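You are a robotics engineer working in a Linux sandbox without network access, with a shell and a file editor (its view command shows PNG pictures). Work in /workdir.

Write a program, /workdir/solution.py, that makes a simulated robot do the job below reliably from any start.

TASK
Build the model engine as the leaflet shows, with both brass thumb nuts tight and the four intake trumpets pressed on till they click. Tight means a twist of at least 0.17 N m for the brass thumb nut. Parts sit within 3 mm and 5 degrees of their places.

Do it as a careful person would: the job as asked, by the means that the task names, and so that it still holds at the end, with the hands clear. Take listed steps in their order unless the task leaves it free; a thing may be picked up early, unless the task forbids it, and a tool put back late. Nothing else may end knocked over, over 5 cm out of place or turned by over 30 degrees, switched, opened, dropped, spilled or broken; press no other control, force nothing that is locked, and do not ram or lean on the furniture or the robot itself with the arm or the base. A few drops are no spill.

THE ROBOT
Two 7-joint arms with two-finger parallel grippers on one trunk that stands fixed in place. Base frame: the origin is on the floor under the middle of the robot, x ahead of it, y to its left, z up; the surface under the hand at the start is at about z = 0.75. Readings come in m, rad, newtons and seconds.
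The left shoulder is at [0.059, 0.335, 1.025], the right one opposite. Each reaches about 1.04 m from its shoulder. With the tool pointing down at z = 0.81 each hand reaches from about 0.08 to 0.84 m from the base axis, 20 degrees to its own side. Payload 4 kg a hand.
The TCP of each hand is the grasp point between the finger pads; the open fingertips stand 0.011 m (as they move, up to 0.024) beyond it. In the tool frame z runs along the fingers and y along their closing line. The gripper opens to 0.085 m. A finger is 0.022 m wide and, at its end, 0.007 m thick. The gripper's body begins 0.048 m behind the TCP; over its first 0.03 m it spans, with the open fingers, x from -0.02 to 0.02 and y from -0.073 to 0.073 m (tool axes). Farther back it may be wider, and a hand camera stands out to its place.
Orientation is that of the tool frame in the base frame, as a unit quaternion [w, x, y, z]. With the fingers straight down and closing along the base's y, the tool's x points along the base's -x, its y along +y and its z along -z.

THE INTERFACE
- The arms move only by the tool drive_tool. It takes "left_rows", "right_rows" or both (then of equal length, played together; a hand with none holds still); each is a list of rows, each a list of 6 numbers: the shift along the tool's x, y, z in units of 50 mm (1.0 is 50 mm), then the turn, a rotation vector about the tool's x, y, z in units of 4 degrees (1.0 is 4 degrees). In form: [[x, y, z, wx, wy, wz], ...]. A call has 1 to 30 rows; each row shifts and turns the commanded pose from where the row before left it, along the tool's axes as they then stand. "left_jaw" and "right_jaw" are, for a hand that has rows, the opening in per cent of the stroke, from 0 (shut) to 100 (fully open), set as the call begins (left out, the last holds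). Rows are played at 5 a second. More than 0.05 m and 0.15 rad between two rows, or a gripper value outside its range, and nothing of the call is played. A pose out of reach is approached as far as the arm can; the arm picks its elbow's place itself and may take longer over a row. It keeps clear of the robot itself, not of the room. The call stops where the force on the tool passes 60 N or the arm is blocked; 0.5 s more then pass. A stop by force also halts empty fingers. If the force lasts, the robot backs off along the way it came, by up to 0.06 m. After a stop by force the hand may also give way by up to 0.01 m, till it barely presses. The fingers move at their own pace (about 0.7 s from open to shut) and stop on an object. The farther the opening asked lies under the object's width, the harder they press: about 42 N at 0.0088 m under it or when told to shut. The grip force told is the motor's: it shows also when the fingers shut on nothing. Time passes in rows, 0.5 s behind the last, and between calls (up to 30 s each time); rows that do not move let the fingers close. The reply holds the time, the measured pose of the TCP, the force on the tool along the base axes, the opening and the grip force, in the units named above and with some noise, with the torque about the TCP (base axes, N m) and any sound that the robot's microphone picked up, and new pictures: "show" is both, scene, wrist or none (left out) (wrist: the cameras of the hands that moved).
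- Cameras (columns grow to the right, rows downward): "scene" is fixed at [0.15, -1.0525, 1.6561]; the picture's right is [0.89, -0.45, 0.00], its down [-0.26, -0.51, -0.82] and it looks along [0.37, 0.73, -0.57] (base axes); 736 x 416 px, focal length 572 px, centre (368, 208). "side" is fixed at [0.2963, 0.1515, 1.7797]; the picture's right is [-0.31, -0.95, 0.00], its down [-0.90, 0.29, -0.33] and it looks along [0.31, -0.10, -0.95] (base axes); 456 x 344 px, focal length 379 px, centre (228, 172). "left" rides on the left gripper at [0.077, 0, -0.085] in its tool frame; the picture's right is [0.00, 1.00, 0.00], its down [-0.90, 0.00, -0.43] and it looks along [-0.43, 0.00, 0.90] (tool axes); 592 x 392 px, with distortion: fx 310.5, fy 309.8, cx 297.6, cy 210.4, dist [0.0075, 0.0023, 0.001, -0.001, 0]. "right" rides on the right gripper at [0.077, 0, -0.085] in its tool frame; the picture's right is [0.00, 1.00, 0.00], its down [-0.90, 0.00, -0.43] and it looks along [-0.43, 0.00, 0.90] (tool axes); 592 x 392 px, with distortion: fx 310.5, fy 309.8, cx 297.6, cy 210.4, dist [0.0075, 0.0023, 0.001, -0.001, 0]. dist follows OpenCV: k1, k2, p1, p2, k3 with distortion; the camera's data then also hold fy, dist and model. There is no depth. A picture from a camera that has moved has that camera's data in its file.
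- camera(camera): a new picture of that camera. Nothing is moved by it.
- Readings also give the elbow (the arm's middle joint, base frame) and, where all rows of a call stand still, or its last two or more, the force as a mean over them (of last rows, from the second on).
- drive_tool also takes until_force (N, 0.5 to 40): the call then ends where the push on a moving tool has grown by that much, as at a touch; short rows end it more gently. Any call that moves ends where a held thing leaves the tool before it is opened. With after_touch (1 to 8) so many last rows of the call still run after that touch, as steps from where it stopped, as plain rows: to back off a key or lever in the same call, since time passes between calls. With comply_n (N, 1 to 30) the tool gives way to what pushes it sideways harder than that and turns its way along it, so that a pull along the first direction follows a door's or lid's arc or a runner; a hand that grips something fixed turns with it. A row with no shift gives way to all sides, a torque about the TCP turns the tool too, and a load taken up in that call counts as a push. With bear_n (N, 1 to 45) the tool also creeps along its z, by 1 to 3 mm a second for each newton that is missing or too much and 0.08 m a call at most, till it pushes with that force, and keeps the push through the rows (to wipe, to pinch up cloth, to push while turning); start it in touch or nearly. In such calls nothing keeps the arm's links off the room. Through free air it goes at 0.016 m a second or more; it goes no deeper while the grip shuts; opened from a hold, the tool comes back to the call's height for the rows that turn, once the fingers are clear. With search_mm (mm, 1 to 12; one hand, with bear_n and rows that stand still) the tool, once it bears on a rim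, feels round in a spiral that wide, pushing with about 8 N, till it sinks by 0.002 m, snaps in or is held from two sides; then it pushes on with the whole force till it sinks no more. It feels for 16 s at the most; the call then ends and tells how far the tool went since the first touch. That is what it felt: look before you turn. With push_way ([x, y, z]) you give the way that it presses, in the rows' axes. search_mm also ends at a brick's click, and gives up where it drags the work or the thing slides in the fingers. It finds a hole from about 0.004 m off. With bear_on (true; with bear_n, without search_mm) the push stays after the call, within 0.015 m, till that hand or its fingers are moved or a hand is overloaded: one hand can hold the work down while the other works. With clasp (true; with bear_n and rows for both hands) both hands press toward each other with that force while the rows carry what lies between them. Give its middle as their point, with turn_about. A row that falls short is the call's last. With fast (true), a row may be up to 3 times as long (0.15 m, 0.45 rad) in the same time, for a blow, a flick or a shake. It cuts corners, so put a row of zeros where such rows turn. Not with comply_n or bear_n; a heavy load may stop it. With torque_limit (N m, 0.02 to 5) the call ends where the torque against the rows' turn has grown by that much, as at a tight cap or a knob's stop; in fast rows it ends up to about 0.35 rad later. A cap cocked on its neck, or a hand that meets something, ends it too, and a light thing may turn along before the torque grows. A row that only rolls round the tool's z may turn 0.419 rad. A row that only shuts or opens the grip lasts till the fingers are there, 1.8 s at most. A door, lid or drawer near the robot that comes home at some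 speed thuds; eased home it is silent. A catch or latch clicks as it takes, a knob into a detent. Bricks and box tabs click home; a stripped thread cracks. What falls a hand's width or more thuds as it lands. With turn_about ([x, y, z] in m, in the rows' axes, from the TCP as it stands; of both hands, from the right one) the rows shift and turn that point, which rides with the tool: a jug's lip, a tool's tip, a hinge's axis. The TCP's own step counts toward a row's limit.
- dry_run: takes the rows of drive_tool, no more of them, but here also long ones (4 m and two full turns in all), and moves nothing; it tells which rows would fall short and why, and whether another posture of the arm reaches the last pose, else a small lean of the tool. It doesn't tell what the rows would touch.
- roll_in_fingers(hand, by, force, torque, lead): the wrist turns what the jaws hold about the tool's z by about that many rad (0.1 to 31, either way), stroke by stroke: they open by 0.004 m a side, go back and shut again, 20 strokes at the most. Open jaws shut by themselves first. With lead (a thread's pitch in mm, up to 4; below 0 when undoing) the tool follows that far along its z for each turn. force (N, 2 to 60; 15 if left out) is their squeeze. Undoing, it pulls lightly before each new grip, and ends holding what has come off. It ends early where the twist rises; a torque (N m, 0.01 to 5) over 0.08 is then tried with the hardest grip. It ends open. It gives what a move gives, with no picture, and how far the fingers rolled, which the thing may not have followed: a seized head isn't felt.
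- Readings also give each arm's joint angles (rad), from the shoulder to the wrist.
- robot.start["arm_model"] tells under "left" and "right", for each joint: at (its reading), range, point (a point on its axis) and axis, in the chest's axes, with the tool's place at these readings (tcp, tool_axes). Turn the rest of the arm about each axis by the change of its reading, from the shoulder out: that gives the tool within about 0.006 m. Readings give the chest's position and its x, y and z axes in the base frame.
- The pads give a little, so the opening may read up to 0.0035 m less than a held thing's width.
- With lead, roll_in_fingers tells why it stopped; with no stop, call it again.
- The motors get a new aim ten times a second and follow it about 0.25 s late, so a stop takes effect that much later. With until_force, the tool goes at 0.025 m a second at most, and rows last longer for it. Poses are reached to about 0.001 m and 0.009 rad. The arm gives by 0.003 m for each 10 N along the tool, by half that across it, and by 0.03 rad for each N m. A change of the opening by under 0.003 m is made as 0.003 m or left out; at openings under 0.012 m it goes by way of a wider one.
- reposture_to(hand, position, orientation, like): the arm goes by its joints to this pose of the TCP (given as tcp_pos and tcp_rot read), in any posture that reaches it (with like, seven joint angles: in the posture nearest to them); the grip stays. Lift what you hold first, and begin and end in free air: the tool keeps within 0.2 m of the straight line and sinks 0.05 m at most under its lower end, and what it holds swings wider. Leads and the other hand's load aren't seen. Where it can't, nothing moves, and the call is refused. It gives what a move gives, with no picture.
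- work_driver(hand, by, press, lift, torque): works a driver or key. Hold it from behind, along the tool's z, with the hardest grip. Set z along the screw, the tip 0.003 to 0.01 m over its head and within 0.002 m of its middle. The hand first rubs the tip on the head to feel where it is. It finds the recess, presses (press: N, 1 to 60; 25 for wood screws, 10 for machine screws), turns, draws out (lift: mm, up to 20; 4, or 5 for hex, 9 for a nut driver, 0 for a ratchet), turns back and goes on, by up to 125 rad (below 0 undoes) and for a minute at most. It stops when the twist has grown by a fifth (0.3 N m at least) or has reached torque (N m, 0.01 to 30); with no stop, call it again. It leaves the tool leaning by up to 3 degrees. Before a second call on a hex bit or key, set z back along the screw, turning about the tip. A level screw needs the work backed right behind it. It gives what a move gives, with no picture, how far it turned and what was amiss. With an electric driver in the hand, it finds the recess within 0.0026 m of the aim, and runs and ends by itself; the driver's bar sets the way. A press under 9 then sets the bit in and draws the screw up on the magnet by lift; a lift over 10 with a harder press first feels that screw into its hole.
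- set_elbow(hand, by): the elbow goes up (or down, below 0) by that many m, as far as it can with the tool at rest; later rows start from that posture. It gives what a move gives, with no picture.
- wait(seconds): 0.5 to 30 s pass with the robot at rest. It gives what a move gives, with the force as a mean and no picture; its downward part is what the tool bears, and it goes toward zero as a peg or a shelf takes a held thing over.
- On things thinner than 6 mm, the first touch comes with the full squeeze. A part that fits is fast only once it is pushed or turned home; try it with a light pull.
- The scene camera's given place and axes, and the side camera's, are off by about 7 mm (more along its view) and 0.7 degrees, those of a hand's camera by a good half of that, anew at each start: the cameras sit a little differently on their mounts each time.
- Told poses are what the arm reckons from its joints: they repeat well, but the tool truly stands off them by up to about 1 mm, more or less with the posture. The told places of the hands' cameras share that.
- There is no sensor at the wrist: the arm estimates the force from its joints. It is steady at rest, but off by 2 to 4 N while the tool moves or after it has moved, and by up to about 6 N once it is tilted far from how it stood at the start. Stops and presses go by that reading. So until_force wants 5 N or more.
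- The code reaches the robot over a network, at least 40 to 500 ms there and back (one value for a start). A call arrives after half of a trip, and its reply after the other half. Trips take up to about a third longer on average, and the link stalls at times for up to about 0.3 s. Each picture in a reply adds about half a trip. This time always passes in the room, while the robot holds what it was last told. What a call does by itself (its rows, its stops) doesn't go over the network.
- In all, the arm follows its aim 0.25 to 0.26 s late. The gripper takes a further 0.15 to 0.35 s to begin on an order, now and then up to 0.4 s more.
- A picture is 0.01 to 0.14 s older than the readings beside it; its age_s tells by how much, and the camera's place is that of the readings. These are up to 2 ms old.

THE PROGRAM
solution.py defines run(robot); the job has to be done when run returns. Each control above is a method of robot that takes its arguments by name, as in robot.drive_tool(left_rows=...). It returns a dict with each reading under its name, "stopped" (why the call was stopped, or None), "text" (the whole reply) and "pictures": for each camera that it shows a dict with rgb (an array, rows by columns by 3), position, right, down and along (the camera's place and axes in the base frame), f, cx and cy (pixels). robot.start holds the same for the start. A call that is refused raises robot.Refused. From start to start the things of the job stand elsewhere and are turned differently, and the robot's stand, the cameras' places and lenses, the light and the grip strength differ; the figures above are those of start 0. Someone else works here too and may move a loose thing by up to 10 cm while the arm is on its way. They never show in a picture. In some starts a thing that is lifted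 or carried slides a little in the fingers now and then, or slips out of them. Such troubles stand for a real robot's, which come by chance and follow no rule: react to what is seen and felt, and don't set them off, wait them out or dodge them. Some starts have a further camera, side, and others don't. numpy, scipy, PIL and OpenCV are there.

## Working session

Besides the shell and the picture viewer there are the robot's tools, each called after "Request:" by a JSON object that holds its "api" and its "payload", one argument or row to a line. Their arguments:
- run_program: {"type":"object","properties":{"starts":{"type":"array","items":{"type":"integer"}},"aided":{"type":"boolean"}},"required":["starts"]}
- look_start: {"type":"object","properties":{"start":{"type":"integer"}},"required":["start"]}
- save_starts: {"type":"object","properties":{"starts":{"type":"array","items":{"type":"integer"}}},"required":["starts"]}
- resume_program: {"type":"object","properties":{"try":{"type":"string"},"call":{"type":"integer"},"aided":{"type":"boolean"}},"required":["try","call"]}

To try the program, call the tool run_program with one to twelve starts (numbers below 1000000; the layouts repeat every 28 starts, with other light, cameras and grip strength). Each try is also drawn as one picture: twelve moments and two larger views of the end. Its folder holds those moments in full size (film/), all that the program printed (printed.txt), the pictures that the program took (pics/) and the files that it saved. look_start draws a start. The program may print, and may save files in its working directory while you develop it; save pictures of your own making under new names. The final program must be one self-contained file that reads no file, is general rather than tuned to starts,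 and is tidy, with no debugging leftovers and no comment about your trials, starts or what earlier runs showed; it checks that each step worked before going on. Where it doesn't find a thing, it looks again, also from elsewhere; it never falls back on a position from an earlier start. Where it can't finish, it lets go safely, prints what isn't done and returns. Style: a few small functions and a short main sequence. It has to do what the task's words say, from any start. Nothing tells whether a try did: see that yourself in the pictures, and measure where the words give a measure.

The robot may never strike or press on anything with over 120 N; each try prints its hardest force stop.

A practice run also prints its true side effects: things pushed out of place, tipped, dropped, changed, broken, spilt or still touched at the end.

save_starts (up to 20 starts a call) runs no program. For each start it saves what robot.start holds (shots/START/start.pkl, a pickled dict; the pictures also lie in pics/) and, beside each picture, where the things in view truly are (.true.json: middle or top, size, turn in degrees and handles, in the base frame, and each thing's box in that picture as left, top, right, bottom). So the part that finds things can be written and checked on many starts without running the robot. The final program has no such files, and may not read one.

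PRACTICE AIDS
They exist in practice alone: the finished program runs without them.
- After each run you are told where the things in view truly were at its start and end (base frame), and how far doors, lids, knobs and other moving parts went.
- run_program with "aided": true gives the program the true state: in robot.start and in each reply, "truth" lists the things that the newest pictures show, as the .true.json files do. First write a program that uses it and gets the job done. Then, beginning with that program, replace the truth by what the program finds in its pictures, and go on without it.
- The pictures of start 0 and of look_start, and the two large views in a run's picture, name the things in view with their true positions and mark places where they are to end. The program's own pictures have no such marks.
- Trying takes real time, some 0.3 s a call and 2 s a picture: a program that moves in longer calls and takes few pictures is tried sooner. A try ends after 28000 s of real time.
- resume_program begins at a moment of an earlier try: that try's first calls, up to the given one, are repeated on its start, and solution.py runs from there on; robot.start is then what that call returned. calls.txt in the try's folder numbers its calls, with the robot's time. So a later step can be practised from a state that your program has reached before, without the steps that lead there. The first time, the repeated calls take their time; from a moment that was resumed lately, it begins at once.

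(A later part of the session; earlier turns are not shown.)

```bash
cd /workdir; cat dev/src/7_work.py
```

```text
# ---------------------------------------------------------------- the work

PROUD = {NUT: 6.4, TRUMPET: 2}  # how far above its seat a part rests before it is turned or pressed home
TIGHT, TIGHT_ENOUGH = 0.27, 0.19  # N m: the twist asked for, and the least at which the fingers may slip


def rock_free(bench, hand, rest):
    """Levels the crankshaft in hand and rocks it as it rises, to shed its rest. Puts both back if they stick."""
    shaft = hand.aim @ hand.grip.held
    yaw, _, roll = Rotation.from_matrix(shaft[:3, :3]).as_euler("ZYX", degrees=True)
    for height in (14, 14, 14, 14, 30, 30, 30, 30):
        swings = [frame(*shaft[:3, 3] + height * Z, yaw, 0, roll + by) for by in (0, 14, -14, 14, -14, 0)]
        hand.go(*swings @ inv(hand.grip.held))
    hand.rise(25, look=True)
    bench.check_held(hand.view)
    hung = hand.view.tool @ hand.grip.held @ ROLLS @ inv(shaft) @ rest.pose
    standing, hanging = (best_fit(REST.shape, poses, [hand.view], (3,) * 6)[0] for poses in ([rest.pose], hung))
    if hanging > standing + 0.15:
        set_down(bench, hand, hand.part.pose, hand.part.lie)
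        raise Trouble("the crankshaft is jammed on its rest")


def come_down(bench, hand, tool, kind):
    """Lowers the open fingers round a part. For the thin camshaft they feel for the table; where one of
    them lands on the plate of the shafts' rest, they close in and roll the shaft aside, off the plate's edge."""
    deeper = 5 * (kind is CAMSHAFT)
    tool = backed(tool, -deeper)
    hand.settle(backed(tool, 35), 1.5)
    left = hand.lower(tool[2, 3], way=upward(tool))
    away = -1 if any((inv(tool) @ rest.pose)[1, 3] > 0 for rest in bench.parts(REST)) else 1
    for by in (0, 4, 4, -12, -4):
        if deeper and 1 < left - deeper < 6:
            tool = tool @ frame(y=by * away)
            hand.ease()
            hand.drive([backed(tool, left + 1)], 14)
            left = hand.lower(tool[2, 3], way=upward(tool))
    if left > deeper + 4:
        raise Trouble(f"the hand met something on its way to the {kind.name}")
    hand.ease()
    hand.settle(backed(tool, left * (left > 1.5)), 0.8)


def pinch(hand, part, grip):
    """Shuts the fingers on a part."""
    hand.jaws(grip.width - 12)
    if abs(hand.width - grip.width) > 4:
        hand.jaws(max(hand.width, grip.width) + grip.spare)
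        raise Trouble(f"the fingers did not find the {part.kind.name}")
    hand.part, hand.grip = part, grip


def take(bench, plan):
    """Picks the plan's part up, unless it has moved so far that it needs another plan."""
    hand, part = plan.hand, plan.part
    hand.travel(backed(plan.pick, 55), opening=plan.grip.opening, look=True)
    if bench.spot(part, hand.view) > 8:
        return
    come_down(bench, hand, plan.pick, part.kind)
    held = inv(hand.pose) @ plan.pick @ plan.grip.held
    held[1, 3] = plan.grip.held[1, 3]
    pinch(hand, part, replace(plan.grip, held=held))
    part.pose = part.pose @ plan.turn
    bench.loose.remove(part)
    if bench.snag(part):
        rock_free(bench, hand, bench.snag(part))
    hand.rise(55)


def take_back(bench, step):
    """Picks the perched part up again from beside its seat."""
    perch, hand = bench.perch, bench.perch.hand
    tool = bench.engine.pose @ shifted(perch.tool, (*perch.off[:2], max(0, perch.off[2] - 12)))
    hand.go(backed(tool, 45), opening=hand.grip.opening)
    hand.settle(backed(tool, 25), 1)
    hand.lower(tool[2, 3], way=upward(tool))
    pinch(hand, perch.part, replace(hand.grip, held=inv(hand.pose) @ bench.seat(step) @ nudge(perch.off)))
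    hand.rise(55)
    bench.perch = None


def let_go(hand, spare=None):
    """Opens the fingers, lifts the hand off and takes a picture of what it leaves."""
    hand.ease()
    hand.part = None
    hand.jaws(hand.grip.width + (spare or hand.grip.spare))
    hand.rise(60, look=True)


def set_down(bench, hand, goal, lie):
    """Puts the part in hand down on the table, by feel."""
    part = hand.part
    hand.carry(shifted(goal, 35 * Z) @ inv(hand.grip.held), bench.engine.pose, look=True)
    bench.check_held(hand.view)
    tool = goal @ inv(hand.grip.held)
    hand.settle(shifted(tool, 25 * Z), 1.5)
    if hand.lower(tool[2, 3] - 2, 6) > 10:
        raise Trouble(f"the {part.kind.name} met something as it was put down")
    part.lie, part.pose = lie, max(goal @ part.kind.twins, key=lambda pose: pose[2, :3] @ lie.pose[2, :3])
    bench.loose.append(part)
    let_go(hand)


def line_up(bench, hand, step, seat):
    """Brings the part in hand just over its seat, looking at it and at the engine on the way."""
    clear = OVER_STUDS + 6 - step.kind.shape.skin[:, 2].min()
    hover = bench.tool_at(hand, seat, clear)
    hand.carry(min((hover @ frame(y=y) for y in both(step.aside)), key=hand.strain), bench.engine.pose, look=True)
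    views = [hand.view]
    bench.check(views)
    hand.settle(bench.tool_at(hand, seat, clear), 1)
    if hand.lower(bench.tool_at(hand, seat, step.entry)[2, 3]) > 2.5:
        set_down(bench, hand, hand.part.pose, hand.part.lie)
        raise Trouble(f"the {step.kind.name} met something on its way down")
    return views


def sink(hand, height, force):
    """Lowers the part in hand for as long as it yields; returns how far above the TCP's height it ends."""
    left = np.inf
    for _ in range(4):
        before, left = left, hand.lower(height, force)
        hand.ease()
        if left < 5 or left > before - 1:
            break
    return left


def feed(bench, hand, step, seat, views):
    """Lowers the part into its seat, or as near to it as the fingers can go."""
    drop = short_of_seat(step, hand.grip, seat)
    goal, beyond = seat[2, 3] + drop + PROUD.get(step.kind, 0), 0 if drop else 3
    for offset in ((0, 0), *step.nudges):
        hand.drive([hand.aim], look=True)
        bench.check(views + [hand.view])
        hand.settle(bench.tool_at(hand, shifted(seat, (*offset, 0)), step.entry))
        left = sink(hand, bench.tool_at(hand, seat, goal - beyond)[2, 3], step.force) - beyond
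        if left < 3:
            return
        hand.drive(hand.line((step.entry - goal - left) * Z, 8), until_force=12)
    hand.grip = replace(hand.grip, final=False)
    raise Trouble(f"the {step.kind.name} does not go into its seat")


def press(bench, perch):
    """Bears down on the perched part with the fingertips, till it clicks or the push is firm."""
    hand, tool = perch.hand, bench.engine.pose @ perch.tool
    hand.go(backed(tool, 45), opening=hand.grip.width - 10)
    hand.settle(backed(tool, 45), 0.8)
    hand.clicked = False
    hand.lower(tool[2, 3], 8, upward(tool))
    for _ in range(10):
        if hand.clicked or hand.push > 36 or hand.pose[2, 3] < tool[2, 3] - 3:
            break
        hand.drive(hand.line(-3.5 * Z, 2))
    perch.is_fast |= hand.clicked or hand.push > 36
    hand.ease()
    hand.rise(30)
    hand.go(backed(tool, 60), opening=hand.grip.opening, look=True)


def tighten(bench, perch):
    """Runs the perched nut down its thread and tightens it."""
    hand, axis = perch.hand, frame(*(bench.engine.pose @ perch.tool)[:3, 3])
    tool = axis @ frame(yaw=hand.bearing(axis) + hand.side * np.mean(ROLL)) @ DOWN
    hand.go(backed(tool, 45), opening=hand.grip.opening)
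    come_down(bench, hand, tool, NUT)
    for _ in range(4):
        hand.note(bench.robot.roll_in_fingers(hand=hand.name, by=20, lead=1.0, torque=TIGHT))
        hand.aim = hand.pose
        if hand.reply["stopped"]:
            break
    why = hand.reply["stopped"] or ""
    twists = [float(twist) for twist in re.findall(r"about ([\d.]+) N m", why)]
    perch.is_fast = "rose to the torque" in why or max(twists, default=0) >= TIGHT_ENOUGH
    let_go(hand)


def look_over(bench, turn):
    """Takes a picture of the perched part, with the hand turned so."""
    hand, tool = bench.perch.hand, bench.engine.pose @ bench.perch.tool
    bench.other(hand).park()
    hand.travel(backed(tool, 60) @ frame(yaw=turn), opening=hand.grip.opening, look=True)


def secure(bench, step):
    """Drives the perched part home. The step is done once it is fast and a picture shows it in its seat."""
    perch = bench.perch
    for turn in (0, 15, -15):
        if turn:
            look_over(bench, turn)
        misfit = bench.misfit(step)
        is_beside = 1 < misfit < np.inf and norm(perch.off[:2]) > 2.5
        if (is_beside or misfit == np.inf) and bench.has_all(step.kind):
            bench.perch = None
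            return
        if is_beside:
            return take_back(bench, step)
        if misfit > 1 or not perch.is_fast:
            (tighten if step.kind is NUT else press)(bench, perch)
            misfit = bench.misfit(step)
        if misfit <= 1 and perch.is_fast:
            return bench.count_done(step)
    raise Trouble(f"the {step.kind.name} is not home in its seat")


def advance(bench, step):
    """Brings a part one move nearer to its seat."""
    plan = bench.choose(step)
    hand, seat = plan.hand, inv(bench.engine.pose) @ plan.goal
    if not hand.part:
        bench.botched.append(plan.pick)
        take(bench, plan)
        bench.botched.pop()
    if not hand.part:
        return
    if plan.lie:
        return set_down(bench, hand, plan.goal, plan.lie)
    up = short_of_seat(step, plan.grip, seat) + PROUD.get(step.kind, 0)
    bench.perch = Perch(hand, hand.part, shifted(seat, up * Z) @ inv(plan.grip.held), step.kind not in PROUD)
    hand.clicked = False
    feed(bench, hand, step, seat, line_up(bench, hand, step, seat))
    bench.perch.is_fast |= step.kind is TRUMPET and hand.clicked
    let_go(hand, 7)


def complete(bench, step):
    """Works at a step till it is done, with a fresh look after each trouble; returns whether it is."""
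    troubles = 0
    for _ in range(30):
        try:
            if not bench.is_known or not (bench.perch or bench.parts(step.kind)):
                bench.survey(min(1 + troubles // 2, 3))
                if bench.perch:
                    look_over(bench, 0)
            (secure if bench.perch else advance)(bench, step)
        except (Trouble, bench.robot.Refused) as trouble:
            print(f"Trouble: {trouble}")
            bench.is_known, troubles = False, troubles + 1
            if bench.perch and bench.perch.hand.part:
                bench.perch = None
        if step not in bench.todo or troubles > 5:
            break
    return step not in bench.todo


def clear_away(bench):
    """Puts back what a hand still holds, and takes both hands off the work."""
    for hand in sorted(bench.hands, key=lambda hand: hand.part is not None):
        with suppress(Trouble, bench.robot.Refused):
            hand.withdraw()
            if hand.part:
                set_down(bench, hand, hand.part.pose, hand.part.lie)
            hand.park()


def run(robot):
    bench = Bench(robot)
    for step in STEPS:
        if not complete(bench, step):
            break
    clear_away(bench)
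    print("Not done: " + ", ".join(step.kind.name for step in bench.todo) if bench.todo else "The engine is built.")
```

```bash
cd /workdir; cat dev/src/4_hands.py dev/src/3_parts.py
```

```text
# ---------------------------------------------------------------- moving

CRUISE = TABLE + 230  # the TCP's height on the way, clear of the studs with any part in hand
LOW = 60              # how high a part is carried over the table and the things on it
UPPER_ARM, FOREARM, WRIST = 421, 314, 309  # the last from the wrist's middle to the TCP
ROLL = (-330, 3)      # how far the wrist's last joint can roll the tool
AT_EASE = [0, 0.3, -0.3, 1.6, 0.1, 1.3, 2]  # joint angles with neither shoulder nor wrist turned over


class Trouble(Exception):
    """A step did not go as it should."""


def upward(tool):
    """The way nearest to straight up in which the fingers slide off what they straddle."""
    way = Z - tool[:3, 1] * tool[2, 1]
    return way / norm(way)


def backed(tool, by):
    return shifted(tool, by * upward(tool))


class Hand:
    """One arm with its gripper and camera."""

    def __init__(self, robot, name):
        self.robot, self.name, self.side = robot, name, 1 if name == "right" else -1
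        self.shoulder = np.array([59, -330 * self.side, 1025])
        self.rest = frame(390, -530 * self.side, 1030, -90 * self.side) @ DOWN
        self.mount, self.wood = MOUNT, np.zeros(4)
        self.skew = np.eye(4)         # the camera's reckoning of the tool against the arm's
        self.part = self.grip = None  # what it holds, and how
        self.clicked = False
        self.note(robot.start)
        self.aim = self.pose

    def note(self, reply):
        """Takes in a reply's readings, and its picture if there is one."""
        read = {key[len(self.name) + 1:]: value for key, value in reply.items() if key.startswith(self.name)}
        told = rigid(Rotation.from_quat(np.roll(read["tcp_rot"], -1)), 1000 * np.array(read["tcp_pos"]))
        self.width, self.joints = 1000 * read["gripper_width"], list(read["joint angles"])
        picture = (reply.get("pictures") or {}).get(self.name)
        if picture:
            self.view = View(picture, self)
            self.skew = inv(told) @ self.view.tool
        self.pose, self.reply, self.push = told @ self.skew, reply, read["wrist_force"][2]
        self.clicked |= any(sound in reply["text"] for sound in ("snap", "click"))

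    def bearing(self, poses):
        return heading(poses[..., :3, 3] - self.shoulder)

    def roll_at(self, poses, near=np.mean(ROLL)):
        """The tool's roll at these poses, counted as the wrist's last joint does."""
        x, z = poses[..., :3, 0], poses[..., :3, 2]
        roll = self.side * (heading(-x - z * x[..., 2:] / (1.0001 - z[..., 2:])) - self.bearing(poses))
        return (roll - near + 180) % 360 + near - 180

    def strain(self, poses):
        """How hard these poses are for the arm: near 0 if easy, infinite if out of its range.
        The wrist has to stay bent downward, since it may turn over where it is straight."""
        z, roll = poses[..., :3, 2], self.roll_at(poses)
        out = poses[..., :3, 3] - WRIST * z - self.shoulder
        far, level = norm(out, axis=-1), norm(out[..., :2], axis=-1)
        fold = np.arccos(np.clip((FOREARM ** 2 + far ** 2 - UPPER_ARM ** 2) / (2 * FOREARM * far), -1, 1))
        slope, ahead = np.arctan2(out[..., 2], level) - fold, (z * out)[..., :2].sum(-1) / level
        bend = np.degrees(np.arcsin(np.clip(ahead * np.sin(slope) - z[..., 2] * np.cos(slope), -1, 1)))
        bend = np.where(ahead * np.cos(slope) + z[..., 2] * np.sin(slope) > 0, bend, 180 - bend)
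        cramped = np.maximum(0, far - 670) + np.maximum(0, 250 - out[..., 0]) + 4 * np.maximum(0, abs(bend - 60) - 32)
        cost = cramped / 15 + far / 600 + 6 * (1 + z[..., 2]) + abs(roll + 110) / 200
        in_range = (280 < far) & (far < 728) & (8 < bend) & (bend < 108) & (ROLL[0] < roll) & (roll < ROLL[1])
        return np.where(in_range & (z[..., 2] < -0.55), cost, np.inf)

    def route(self, *stops, pace=(48, 7.2)):
        """Poses at most a pace apart (mm, degrees) from the present aim through the stops."""
        def posture(pose, roll):
            lean = Rotation.align_vectors([pose[:3, 2]], [-Z])[0].as_rotvec(degrees=True)
            return np.r_[pose[:3, 3], lean[:2], self.bearing(pose) + self.side * roll]

        poses, a = [], posture(self.aim, self.roll_at(self.aim, np.degrees(self.joints[6]) - 160))
        for b in [posture(stop, self.roll_at(stop)) for stop in stops]:
            count = int(max(norm((b - a)[:3]) / pace[0], norm((b - a)[3:]) / pace[1])) + 1
            for x, y, z, *lean, yaw in np.linspace(a, b, count + 1)[1:]:
                poses.append(nudge([x, y, z, *lean, 0]) @ frame(yaw=yaw) @ DOWN)
            a = b
        return poses

    def line(self, by, pace=40):
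        """Poses that shift the aim straight by so much."""
        count = int(norm(by) / pace) + 1
        return [shifted(self.aim, np.multiply(by, (k + 1) / count)) for k in range(count)]

    def high(self, pose, height=CRUISE):
        """The pose lifted to this height at least, and drawn in as far as reach and leaflets ask."""
        pose = shifted(pose, (min(0, 730 - pose[0, 3]), 0, max(0, height - pose[2, 3])))
        out = moved(pose, -WRIST * Z) - self.shoulder
        spare = min(1, np.sqrt(max(710 ** 2 - out[2] ** 2, 0)) / norm(out[:2]))
        return shifted(pose, (spare - 1) * out * (1, 1, 0))

    def rows(self, poses):
        steps = [as_step(inv(a) @ b) for a, b in zip([self.aim, *poses], poses)]
        return {self.name + "_rows": (np.array(steps) / [50, 50, 50, 4, 4, 4]).tolist()}

    def can_follow(self, *stops):
        poses = self.route(*stops, pace=(500, 60))
        return len(poses) <= 30 and "fall short" not in self.robot.dry_run(**self.rows(poses))["text"]

    def order(self, poses, opening=None):
        """The arguments of a drive through the poses."""
        order, self.aim = self.rows(poses), poses[-1]
        if opening is not None:
            order[self.name + "_jaw"] = float(np.clip(opening / 0.853, 0, 100))
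        return order

    def drive(self, poses, opening=None, look=False, **options):
        """Plays the poses, with a picture at the end if asked; returns why that was stopped, if it was."""
        poses = poses + poses[-1:] * look
        for first in range(0, len(poses), 30):
            show = "wrist" if look and first + 30 >= len(poses) else "none"
            self.note(self.robot.drive_tool(**self.order(poses[first:first + 30], opening), show=show, **options))
            is_short = self.reply["stopped"] or "out of reach" in self.reply["text"]
            if is_short:
                self.aim = self.pose
            if self.part and self.width < self.grip.width - 5:
                name, self.part = self.part.kind.name, None
                raise Trouble(f"the {name} slipped out of the fingers")
            if is_short:
                return self.reply["stopped"]

    def go(self, *stops, **options):
        """Moves through free air."""
        if self.drive(self.route(*stops), **options) or norm(as_step(inv(stops[-1]) @ self.pose)) > 8:
            raise Trouble(f"the {self.name} hand did not get where it was sent")

    def travel(self, pose, **options):
        self.go(self.high(self.pose), self.high(pose), pose, **options)

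    def carry(self, pose, engine, **options):
        """Travels with a part, no higher than the engine and the wrist ask, so that it would not fall far."""
        load = np.r_[hand_shape(round(self.width)).skin, moved(self.grip.held, self.part.kind.shape.skin)]
        way, lifts = [self.aim, *self.route(self.high(self.aim, 0), self.high(pose, 0), pose, pace=(30, 7))], []
        for stop in way:
            points = moved(inv(engine) @ stop, load)
            floor = np.where((abs(points[:, :2]) < (120, 66)).all(1), OVER_STUDS + 6, LOW)
            ups = (floor - points[:, 2]).max(initial=0) + np.arange(0, 161, 20)
            lifts.append(ups[np.argmin(np.minimum(self.strain(np.array([shifted(stop, up * Z) for up in ups])), 50) + ups / 8)])
        self.go(*map(shifted, way, np.outer(maximum_filter1d(lifts, 3), Z)), pose, **options)

    def park(self):
        if apart(self.pose, self.rest) > 20:
            self.travel(self.rest)

    def withdraw(self):
        """Lifts the hand clear from wherever it is, and sets the arm right if a joint has turned over."""
        self.aim = self.pose
        if self.pose[2, 3] < CRUISE - 50:
            self.rise(CRUISE - 40 - self.pose[2, 3])
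        self.drive(self.route(self.high(self.pose)))
        if self.joints[1] < 0 or abs(self.joints[4]) > 2 or self.joints[5] < 0:
            turn = np.roll(Rotation.from_matrix(self.rest[:3, :3]).as_quat(), 1)
            self.note(self.robot.reposture_to(hand=self.name, position=list(self.rest[:3, 3] / 1000),
                                              orientation=list(turn), like=AT_EASE))
            self.aim = self.pose

    def settle(self, pose, within=0.5):
        """Corrects small misses, which the joints' friction leaves, until the tool is at the pose."""
        for _ in range(4):
            miss = as_step(inv(self.pose) @ pose)
            if norm(np.r_[pose[:3, :3] @ miss[:3] * (1, 1, 0.5), miss[3:] * 1.2]) < within:
                break
            count = int(max(norm(miss[:3]) / 40, norm(miss[3:]) / 7)) + 1
            self.drive([self.aim @ nudge(miss * (k + 1) / count) for k in range(count)])

    def lower(self, height, force=12, way=Z):
        """Goes down to this height of the TCP or till it meets that force; returns how far above it ends."""
        self.drive(self.line(way * (height - self.pose[2, 3]) / way[2], 8), until_force=force)
        return self.pose[2, 3] - height

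    def rise(self, by, **options):
        self.drive(self.line(by * upward(self.aim), 20), **options)

    def jaws(self, opening):
        self.drive([self.aim], opening)

    def ease(self):
        """Takes off the push with which the tool bears on something."""
        if self.pose[2, 3] > self.aim[2, 3] + 1.5:
            self.drive(self.line((self.pose[2, 3] - self.aim[2, 3]) * Z))


# ---------------------------------------------------------------- the parts

DOWN = frame(pitch=180)  # fingers down, camera on the robot's side


@dataclass(eq=False)
class Grip:
    held: np.ndarray   # the part's pose in the tool's frame
    width: float
    final: bool        # whether the part can be fitted to the engine in this grip
    cost: float = 0
    spare: float = 13  # how much wider than the part the fingers open

    @property
    def opening(self):
        return self.width + self.spare


@dataclass(eq=False)
class Lie:
    """A way in which a part may rest on the table."""
    pose: np.ndarray
    yaws: range
    play: tuple = ON_TABLE
    fallen: Shape = None  # its model then, if only a fall leaves it so


@dataclass(eq=False)
class Kind:
    """A kind of part: its model, and how it may lie and be taken."""
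    name: str
    shape: Shape
    lies: list                                 # the first is the handiest
    grips: list = field(default_factory=list)
    twins: list = field(default_factory=list)  # turns that leave it as it is
    rocks: list = field(default_factory=list)  # leans that the closing fingers may give it
    ends: tuple = None                         # x, y and z at which to push a long part along


@dataclass(eq=False)
class Part:
    kind: Kind
    lie: Lie
    pose: np.ndarray

    @property
    def shape(self):
        return self.lie.fallen or self.kind.shape

    def reaches_into(self, other):
        middles = moved(inv(other.pose) @ self.pose, self.kind.shape.solids[:, :3])
        return other.kind.shape.gap(middles).min() < 0

    def is_clear_of(self, others):
        """The posts of the shafts' rest may stand between a shaft's webs, so they do not count."""
        return not any(self.reaches_into(other) or other.reaches_into(self)
                       for other in others if REST not in (self.kind, other.kind))

    def floats(self, others):
        """Whether neither the table nor one of the others bears it."""
        skin = moved(self.pose, self.kind.shape.skin)
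        return skin[:, 2].min() > TABLE + 3 and all(
            other.kind.shape.gap(moved(inv(other.pose), skin)).min() > 8 for other in others)


@dataclass(eq=False)
class Step:
    """One part's way onto the engine, in the crankcase's frame."""
    kind: Kind
    seat: tuple
    level: float      # the height that the fingertips have to stay above
    entry: float      # the part's height just before it meets what guides it
    aside: float = 0  # how far off to look from, if the part hides its seat
    face: Shape = None  # colours that show it is there, where the engine has like edges without it
    force: float = 15
    nudges: tuple = ((0, 0), (1, 0), (-1, 0), (0, 1), (0, -1))  # tried in turn where it does not go in


def turned(pose, step, play=ON_TABLE, span=360, fallen=None):
    return [Lie(pose, range(0, span, step), play, fallen)]


def upright(pose=np.eye(4), fallen=None):
    return [Lie(pose, range(1), ON_TABLE[:5] + (0.01,), fallen)]


def grips(tips, floor, width, tilts, final, lie=np.eye(4), **more):
    """Grips from above on a part that lies so, tilted about the closing line by each of the tilts.
    The fingertips are at tips, or as much higher as keeps their corners above the floor."""
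    found = []
    for tilt, yaw in product(tilts, (0, 180)):
        height = max(tips[2], floor + 11 * abs(np.sin(np.radians(tilt))))
        tool = frame(*tips[:2], height, pitch=tilt) @ frame(yaw=yaw) @ DOWN @ frame(z=-tip_depth(width))
        found.append(Grip(inv(tool) @ lie, width, abs(tilt) <= final, **more))
    return found


def rocking(y, z):
    return [frame(y=y, z=z, roll=roll) @ frame(y=-y, z=-z) for roll in both(10)]


SLOPING = (20, 20, 8, 0.01, 8, 20)  # a shaft lies on the table, on a wooden rest or half on each
LYING, TOPPLED = frame(-14, 0, 9.9, pitch=85.2), frame(-21, 0, 9.2, pitch=87.5)  # a liner, a trumpet
TILTS = (0, -10, 10, -20, 20, -30, 30)
FLIPS = [frame(), frame(yaw=180)]
ROLLS = [frame(roll=roll) for roll in TILTS]
SPINS = [frame(yaw=yaw) for yaw in range(0, 360, 15)]

BLOCK = Kind("cylinder block", block(), turned(frame(), 3, span=180),
             grips((0, 0, 12), 4, 35.6, TILTS, 20), FLIPS, rocking(0, 25), (78, 0, 24))
HEAD = Kind("cylinder head", head(), turned(frame(), 3),
            grips((0, -10.7, 4), 2, 57, TILTS, 20), [frame()], rocking(-10.7, 14), (78, -5, 8))
COVER = Kind("cam cover", cover(), turned(frame(), 3, span=180),
             grips((0, 0, 10), 9, 35, TILTS, 20), FLIPS, rocking(0, 17), (78, 0, 10))
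CRANKSHAFT = Kind("crankshaft", crankshaft(),
                  turned(frame(z=13.5, pitch=-2.4), 3, SLOPING) + turned(frame(z=24), 3, SLOPING),
                  [grip for x in (14, 0, 28) for grip in grips((x, 0, -5), -8, 23.5, TILTS, 10, cost=abs(x - 14) / 10)],
                  ROLLS, ends=(88, 0, 3))
CAMSHAFT = Kind("camshaft", camshaft(),
                [Lie(frame(z=z), range(0, 180, 4), play) for z, play in ((5.8, ON_TABLE), (11, SLOPING), (19, SLOPING))],
                grips((0, 0, -4), -4, 12, TILTS, 10, spare=8)
                + grips((40, 0, -4), -4, 12, (0, 20, 40), -1, spare=8, cost=12),
                [flip @ roll for flip in FLIPS for roll in ROLLS], ends=(51, 0, -4))
LINER = Kind("cylinder liner", liner(),
             upright() + turned(LYING, 10, fallen=fallen_liner(True)) + upright(frame(z=28, pitch=180), fallen_liner(False)),
             grips((0, 0, 20), 2, 24, TILTS, 20)
             + grips((3, 0, 2), 2, 24, (35, 45, 55), -1, LYING)
             + grips((-5, 0, 2), 2, 19.8, (0, -20), -1, LYING)
             + grips((0, 0, 2), 2, 19.8, (-45, -55), -1, LYING)
             + grips((0, 0, 2), 2, 28, (0, -20, 20), -1, frame(yaw=90) @ LYING), SPINS)
NUT = Kind("thumb nut", thumb_nut(), upright(), grips((0, 0, 3), 2, 25, TILTS, 0), SPINS)
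TRUMPET = Kind("intake trumpet", trumpet(), upright() + turned(TOPPLED, 10),
               grips((0, 0, 32), 2, 22, TILTS, 0)
               + grips((-7, 0, 2), 2, 14.2, (35, 45, 55), 0, TOPPLED)
               + grips((-3, 0, 2), 2, 14.2, TILTS, -1, TOPPLED)
               + grips((0, 0, 2), 2, 42, (20, -20, 30, -30), -1, frame(yaw=90) @ TOPPLED), SPINS)

REST = Kind("shafts' rest", shaft_rest(), turned(frame(), 3))

OVER_STUDS = STUD_TOP + 5
MARGINS = (-58, -28, 0, 28, 58), both(13)  # places on block, head and cover that are clear of all holes
STEPS = [Step(CRANKSHAFT, (0, 0, 39), DECK, DECK + 20),
         Step(BLOCK, (0, 0, DECK), DECK, OVER_STUDS, 50, Shape().paint(*MARGINS, [38], BLUE)),
         *[Step(LINER, (x, 0, BLOCK_TOP - 28), BLOCK_TOP, BLOCK_TOP + 6,
                face=Shape().paint(both(7), both(7), [28], NOT_BLUE)) for x in CYLINDERS],
         Step(HEAD, (0, 0, BLOCK_TOP), BLOCK_TOP, OVER_STUDS, 55, Shape().paint(*MARGINS, [0], NOT_BLUE)),
         Step(CAMSHAFT, (0, 0, HEAD_TOP + 10.3), HEAD_TOP, HEAD_TOP + 22, 45,
              nudges=((4, 0), (-4, 0), (0, 1.5), (0, -1.5), (8, 0), (-8, 0))),
         Step(COVER, (0, 0, HEAD_TOP), HEAD_TOP, OVER_STUDS, 50, Shape().paint(*MARGINS, [20], RED)),
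         *[Step(NUT, (x, y, COVER_TOP), COVER_TOP, OVER_STUDS) for x, y in STUDS],
         *[Step(TRUMPET, (x, SPIGOT_ROW, HEAD_TOP), HEAD_TOP, COVER_TOP + 4, force=10) for x in CYLINDERS]]


def candidates(wanted, plan, known=(), may_fall=False):
    """(match, part) for the places where the views seem to show the wanted parts, best first."""
    found = []
    for kind, lie in [(kind, lie) for kind in wanted for lie in kind.lies if may_fall or not lie.fallen]:
        shape = lie.fallen or kind.shape
        guesses = plan.search(shape, lie.pose, lie.yaws, 2 * wanted[kind] + (6 if lie.fallen else 2))
        for guess in guesses + [part.pose for part in known if part.lie is lie]:
            pose = fit(shape, guess, plan.views, lie.play, plan.others, frame(yaw=heading(guess[:3, 0])), (5, 3, 2, 2))
            found.append((match(shape, pose, plan.views, plan.others), Part(kind, lie, pose)))
    return sorted(found, key=lambda entry: -entry[0])
```

```bash
cd /workdir; cat dev/src/1_shapes.py
```

```text
"""Builds the model engine of the leaflet with two arms and their hand cameras.

Lengths are in mm and angles in degrees; a pose is a 4 x 4 matrix. Every part is found
by fitting a wire model of it to the edges in the hand cameras' pictures.
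"""
import re
from collections import Counter
from contextlib import suppress
from dataclasses import dataclass, field, replace
from functools import cached_property, lru_cache
from itertools import product, takewhile

import cv2
import numpy as np
from numpy.linalg import inv, norm
from scipy.ndimage import maximum_filter1d
from scipy.spatial import KDTree
from scipy.spatial.transform import Rotation

TABLE = 750.0
BENCH = (200, 940, -560, 560)  # x and y range in which parts are looked for
X, Y, Z = np.eye(3)
GREY, RED, GOLD, BLUE = (0, 1), (1, 1), (2, 1), (3, 1)  # a tint, and that it is there
NOT_GREY, NOT_GOLD, NOT_BLUE = (0, 0), (2, 0), (3, 0)


# ---------------------------------------------------------------- poses

def frame(x=0, y=0, z=0, yaw=0, pitch=0, roll=0):
    """The pose with this origin and these turns about z, y and x."""
    return rigid(Rotation.from_euler("ZYX", [yaw, pitch, roll], degrees=True), (x, y, z))


def rigid(rotation, origin):
    pose = np.eye(4)
    pose[:3, :3], pose[:3, 3] = rotation.as_matrix(), origin
    return pose


def nudge(step):
    """The pose of a small step: three shifts and a rotation vector."""
    return rigid(Rotation.from_rotvec(step[3:], degrees=True), step[:3])


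def as_step(pose):
    return np.r_[pose[:3, 3], Rotation.from_matrix(pose[:3, :3]).as_rotvec(degrees=True)]


def shifted(pose, by):
    return frame(*by) @ pose


def moved(pose, points):
    return np.asarray(points) @ pose[:3, :3].T + pose[:3, 3]


def heading(vector):
    return np.degrees(np.arctan2(vector[..., 1], vector[..., 0]))


def apart(a, b):
    return norm(a[:3, 3] - b[:3, 3])


# ---------------------------------------------------------------- wire models

class Shape:
    """Boxes and rods, with points along the edges that a camera sees of them."""

    def __init__(self, pitch=3.0, bonus=0.0):
        self.pitch = pitch
        self.bonus = bonus              # added to its edges' score: above 0 if glints drown them
        self.solids = np.zeros((0, 9))  # centre, half size, 1 for each axis across a rod
        self.marks = np.zeros((0, 7))   # point, direction, radius if it is a rod's side
        self.probes = np.zeros((0, 5))  # point, which tint, whether it is there

    def line(self, a, b, radius=0.0):
        a, way = np.array(a, float), np.subtract(b, a)
        count = max(2, round(norm(way) / self.pitch))
        points = a + np.outer((np.arange(count) + 0.5) / count, way)
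        self.marks = np.r_[self.marks, np.c_[points, [[*way / norm(way), radius]] * count]]
        return self

    def outline(self, xs, ys, z):
        for x, y in zip(xs, ys):
            self.line((x, ys[0], z), (x, ys[1], z)).line((xs[0], y, z), (xs[1], y, z))
        return self

    def ring(self, centre, radius, axis=Z):
        count = max(12, round(8 * radius / self.pitch))
        angle = (np.arange(count)[:, None] + 0.5) * 2 * np.pi / count
        out = np.cos(angle) * np.roll(axis, 1) + np.sin(angle) * np.roll(axis, 2)
        marks = np.c_[centre + radius * out, np.cross(axis, out), np.zeros(count)]
        self.marks = np.r_[self.marks, marks]
        return self

    def solid(self, xs, ys, zs):
        spans = np.array([xs, ys, zs], float)
        self.solids = np.r_[self.solids, [[*spans.mean(1), *np.ptp(spans, axis=1) / 2, 0, 0, 0]]]
        return self

    def box(self, xs, ys, zs):
        for x, y in product(xs, ys):
            self.line((x, y, zs[0]), (x, y, zs[1]))
        return self.solid(xs, ys, zs).outline(xs, ys, zs[0]).outline(xs, ys, zs[1])

    def rod(self, radius, span, axis=Z, at=(0, 0, 0), rims=(0, 1)):
        ends = at + np.outer(span, axis)
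        half = radius * (1 - axis) + axis * np.ptp(span) / 2
        self.solids = np.r_[self.solids, [[*ends.mean(0), *half, *1 - axis]]]
        for rim in rims:
            self.ring(ends[rim], radius, axis)
        return self.line(*ends, radius).line(*ends, -radius)

    def paint(self, xs, ys, zs, colour):
        self.probes = np.r_[self.probes, [(*point, *colour) for point in product(xs, ys, zs)]]
        return self

    def joined(self, other, at=(0, 0, 0)):
        both = Shape()
        both.solids = np.r_[self.solids, other.solids + np.r_[at, np.zeros(6)]]
        both.marks, both.probes = np.r_[self.marks, other.marks + np.r_[at, np.zeros(4)]], self.probes
        return both

    def edges(self, eye):
        """Points and directions of the edges that are in sight from the eye."""
        points, ways, radius = self.marks[:, :3], self.marks[:, 3:6], self.marks[:, 6:]
        out = eye - points
        out -= ways * (out * ways).sum(1, keepdims=True)
        far = norm(out, axis=1, keepdims=True) + 1e-9
        lean = np.clip(radius / far, -1, 1)
        points = points + radius * (out * lean + np.cross(ways, out) * np.sqrt(1 - lean ** 2)) / far
        seen = (abs(lean[:, 0]) < 0.9) & ~self.hides(points, eye)
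        return points[seen], ways[seen]

    def hides(self, points, eye):
        """Whether the line from each point to the eye runs through a solid."""
        centre, half, across = self.solids[:, :3], self.solids[:, 3:6] - 0.3, self.solids[:, 6:]
        way = eye - points + 1e-9
        is_near = norm(np.cross(way, eye - centre.mean(0)), axis=1) < self.radius * norm(way, axis=1)
        if not is_near.any():
            return is_near
        start, way = points[is_near, None] - centre, way[is_near, None]
        first, last = (-half * np.sign(way) - start) / way, (half * np.sign(way) - start) / way
        a, b = (way ** 2 * across).sum(2) + 1e-12, (way * start * across).sum(2)
        c = (start ** 2 * across).sum(2) - (half * across).max(1) ** 2
        root, is_rod = np.sqrt(np.maximum(b * b - a * c, 0)), across.any(1)
        first = np.maximum(first.max(2), np.where(is_rod, (-b - root) / a, 0))
        last = np.minimum(last.min(2), np.where(is_rod, (-b + root) / a, 1))
        is_near[is_near] = (np.maximum(first, 0) < np.minimum(last, 1)).any(1)
        return is_near

    def gap(self, points):
        """About how far each point is from the solids; below 0 inside."""
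        centre, half, across = np.split(self.solids, 3, axis=1)
        off = abs(points[:, None] - centre)
        off = np.where(across, norm(off * across, axis=2, keepdims=True), off)
        return (off - half).max(2).min(1)

    @cached_property
    def radius(self):
        centre = self.solids[:, :3]
        return norm(abs(centre - centre.mean(0)) + self.solids[:, 3:6], axis=1).max()

    @cached_property
    def skin(self):
        """Points spread over the solids' surfaces."""
        found = []
        for centre, half, across in self.solids.reshape(-1, 3, 3):
            steps = [np.linspace(-1, 1, 2 + int(min(h / 3, 1 + h / 8))) for h in half]
            unit = np.array([p for p in product(*steps) if np.abs(p).max() == 1])
            reach = np.maximum(norm(unit * across, axis=1, keepdims=True), 1)
            found.append(centre + half * np.where(across, unit / reach, unit))
        return np.vstack(found)


def both(size):
    return -size, size


STUDS = ((-68, 10), (68, -10))
CYLINDERS = (-42, -14, 14, 42)
SPIGOT_ROW = -29
DECK, BLOCK_TOP, HEAD_TOP, COVER_TOP, STUD_TOP = 43.7, 83.7, 103.7, 127.7, 139


def crankcase():
    shape = Shape(4).solid(both(102), both(48), (1, 15)).outline(both(102), both(48), 15)
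    shape.outline(both(102), both(48), 2).outline(both(35), (-43, -33), 15.3)
    shape.outline(both(78), both(21), 15.3).outline(both(56), both(15), DECK)
    for side in both(1):
        shape.solid(both(78), (15 * side, 21 * side), (15, DECK))
        shape.line((-78, 21 * side, DECK), (78, 21 * side, DECK))
        for end in both(1):
            shape.solid((56 * end, 78 * end), (4.2 * side, 21 * side), (15, DECK))
            shape.line((56 * end, 4.2 * side, DECK), (78 * end, 4.2 * side, DECK))
            shape.line((78 * end, 4.2 * side, DECK), (78 * end, 21 * side, DECK))
            shape.line((78 * end, 21 * side, 15), (78 * end, 21 * side, DECK))
    for x, y in STUDS:
        shape.rod(3, (DECK, STUD_TOP), at=(x, y, 0), rims=())
    shape.paint(range(-30, 31, 10), [38], [15], GREY).paint(range(-30, 31, 10), [-38], [15], NOT_GREY)
    return shape.paint(both(92), (-40, 0, 40), [15], GREY)


def drilled(shape, top):
    """Block, head and cover each have a hole for either stud."""
    for x, y in STUDS:
        shape.ring((x, y, top), 3.4)
    return shape


def block():
    shape = drilled(Shape().box(both(78), both(17.6), (0, 40)), 40)
    for x in CYLINDERS:
        shape.ring((x, 0, 40), 12.8)
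    return shape.paint(both(68), both(8), [30], GREY).paint(both(28), both(12), [30], GREY)


def head():
    shape = drilled(Shape().box(both(78), both(17.6), (0, 20)), 20).box(both(55), (-39, -17.6), (8, 20))
    for x, side in product(both(26), both(1)):
        shape.box((x - 3, x + 3), (3.8 * side, 9 * side), (20, 33))
    for x in CYLINDERS:
        shape.rod(5, (20, 26.5), at=(x, SPIGOT_ROW, 0), rims=(0,)).ring((x, SPIGOT_ROW, 27.5), 4)
    return shape.paint((-70, -40, 0, 40, 70), [0], [15], GREY).paint(CYLINDERS, [-30], [15], GREY)


def cover():
    shape = Shape().box(both(78), both(17), (0, 20.5)).solid(both(75), both(14), (20, 24))
    return drilled(shape, 24).paint(range(-70, 71, 28), both(12), [18], RED)


def crankshaft():
    shape = Shape(bonus=0.2).rod(3.9, (-80, -51), X, rims=()).rod(3.9, (51, 80), X, rims=())
    for x, side in product(CYLINDERS, both(6.5)):
        shape.rod(11.5, (x + side - 2.5, x + side + 2.5), X).paint([x + side], [0], [5], GREY)
        shape.paint([x + side], [3 * side], [0], NOT_GREY)
    shape.paint([84.5], (-8, 0, 8), [5], GREY).paint((-85, -84, -83), (-4, 0, 4), [2], GOLD)
    return shape.rod(16.9, (80.9, 88), X).rod(10, (-86.6, -81.1), X)


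def camshaft():
    shape = Shape(2, bonus=0.6).rod(3, both(51), X)
    for x, side in product((7, 17.5, 34.5, 46), both(1)):
        shape.rod(5.3, (x * side - 3, x * side + 3), X).paint([x * side], both(1), [1], GREY)
    shape.paint((-50, -48, 48, 50), both(1), [0], GREY).paint((-57, -55, 55, 57), both(1), [0], NOT_GREY)
    return shape.paint(range(-48, 49, 8), both(8.5), [0], NOT_GREY)


def shaft_rest():
    """Its thin plate is modelled as sunk into the table, since a fingertip may well land on it."""
    shape = Shape(bonus=0.1).solid(both(71), both(36), (-4, -2)).outline(both(71), both(36), 4)
    for end, side in product(both(1), repeat=2):
        shape.box((61.3 * end, 68.7 * end), (16.7 + 5.8 * side, 16.7 + 12 * side), (4, 29.3))
        shape.box((23.5 * end, 28.5 * end), (-20.4 + 5 * side, -20.4 + 10 * side), (4, 22))
    return shape.paint(both(50), (-30, -10), [4], NOT_GREY)


def liner():
    shape = Shape(2, bonus=-0.14).rod(9.9, (0, 25), rims=(0,)).rod(12, (25, 28), rims=(1,)).ring(28 * Z, 7.9)
    return shape.paint(both(7), both(7), [28], NOT_GOLD).paint(both(14), both(14), [28], NOT_GREY)


def fallen_liner(is_lying):
    shape = Shape(2, bonus=0.1 if is_lying else -0.14).rod(9.9, (0, 25), rims=(0,)).rod(12, (25, 28))
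    shape.ring(0 * Z, 7.9).ring(28 * Z, 7.9)
    if is_lying:
        return shape.paint([-9.5], both(2), (3, 8, 13, 18), GREY).paint([0], both(18), (4, 14, 24), NOT_GREY)
    return shape.paint(both(6), both(6), [0], NOT_GOLD).paint(both(12), both(12), [0], NOT_GREY)


def thumb_nut():
    shape = Shape(2).rod(12.4, (5, 14), rims=(0,)).ring(15 * Z, 11.85).ring(15 * Z, 3.2)
    return shape.solid(both(4), both(4), (0, 5)).paint(both(6), both(6), [13], GOLD)


def trumpet():
    shape = Shape(2).rod(9.1, (0, 3)).rod(7, (3, 34), rims=()).rod(10.8, (41, 42), rims=(1,))
    return shape.solid(both(6), both(6), (34, 41)).paint([0], both(4), (4, 15, 27, 38), GOLD)


def tip_depth(width):
    """How far the fingertips stand beyond the TCP at this opening."""
    return np.sqrt(57.5 ** 2 - (width / 2 - 5.5) ** 2) - 33


@lru_cache
def gripper_shape(width):
    """Fingers and gripper body, in the tool's frame."""
    shape, tip = Shape(), tip_depth(width)
    for side in both(1):
        for half, thick, near, far in ((11, 7.5, 0, 10), (11, 12, 10, 34), (15, 28, 34, 62)):
            shape.solid(both(half), (side * width / 2, side * (width / 2 + thick)), (tip - far, tip - near))
    return shape.solid(both(20), both(63 + width / 8), (-100, -48))


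@lru_cache
def hand_shape(width):
    """The gripper with the camera and the wrist behind it."""
    shape = Shape().solid((-62, 38), both(38), (-140, -76)).solid((62, 102), both(14), (-114, -78))
    return shape.solid((-46, 74), both(47), (-240, -140)).joined(gripper_shape(width))


def pad_edges(width):
    """The edges of the finger pads that the hand's own camera sees."""
    shape, tip = Shape(2), tip_depth(width)
    for side in both(1):
        y = side * width / 2
        shape.line((-11, y, tip - 34), (-11, y, tip - 4)).line((-8, y, tip), (8, y, tip))
        shape.line((11, y + 1.55 * side, tip - 32), (11, y + 1.55 * side, tip - 4))
        shape.line((10.4, y + side, tip - 0.6), (10.4, y + 6 * side, tip - 0.6))
    return shape
```

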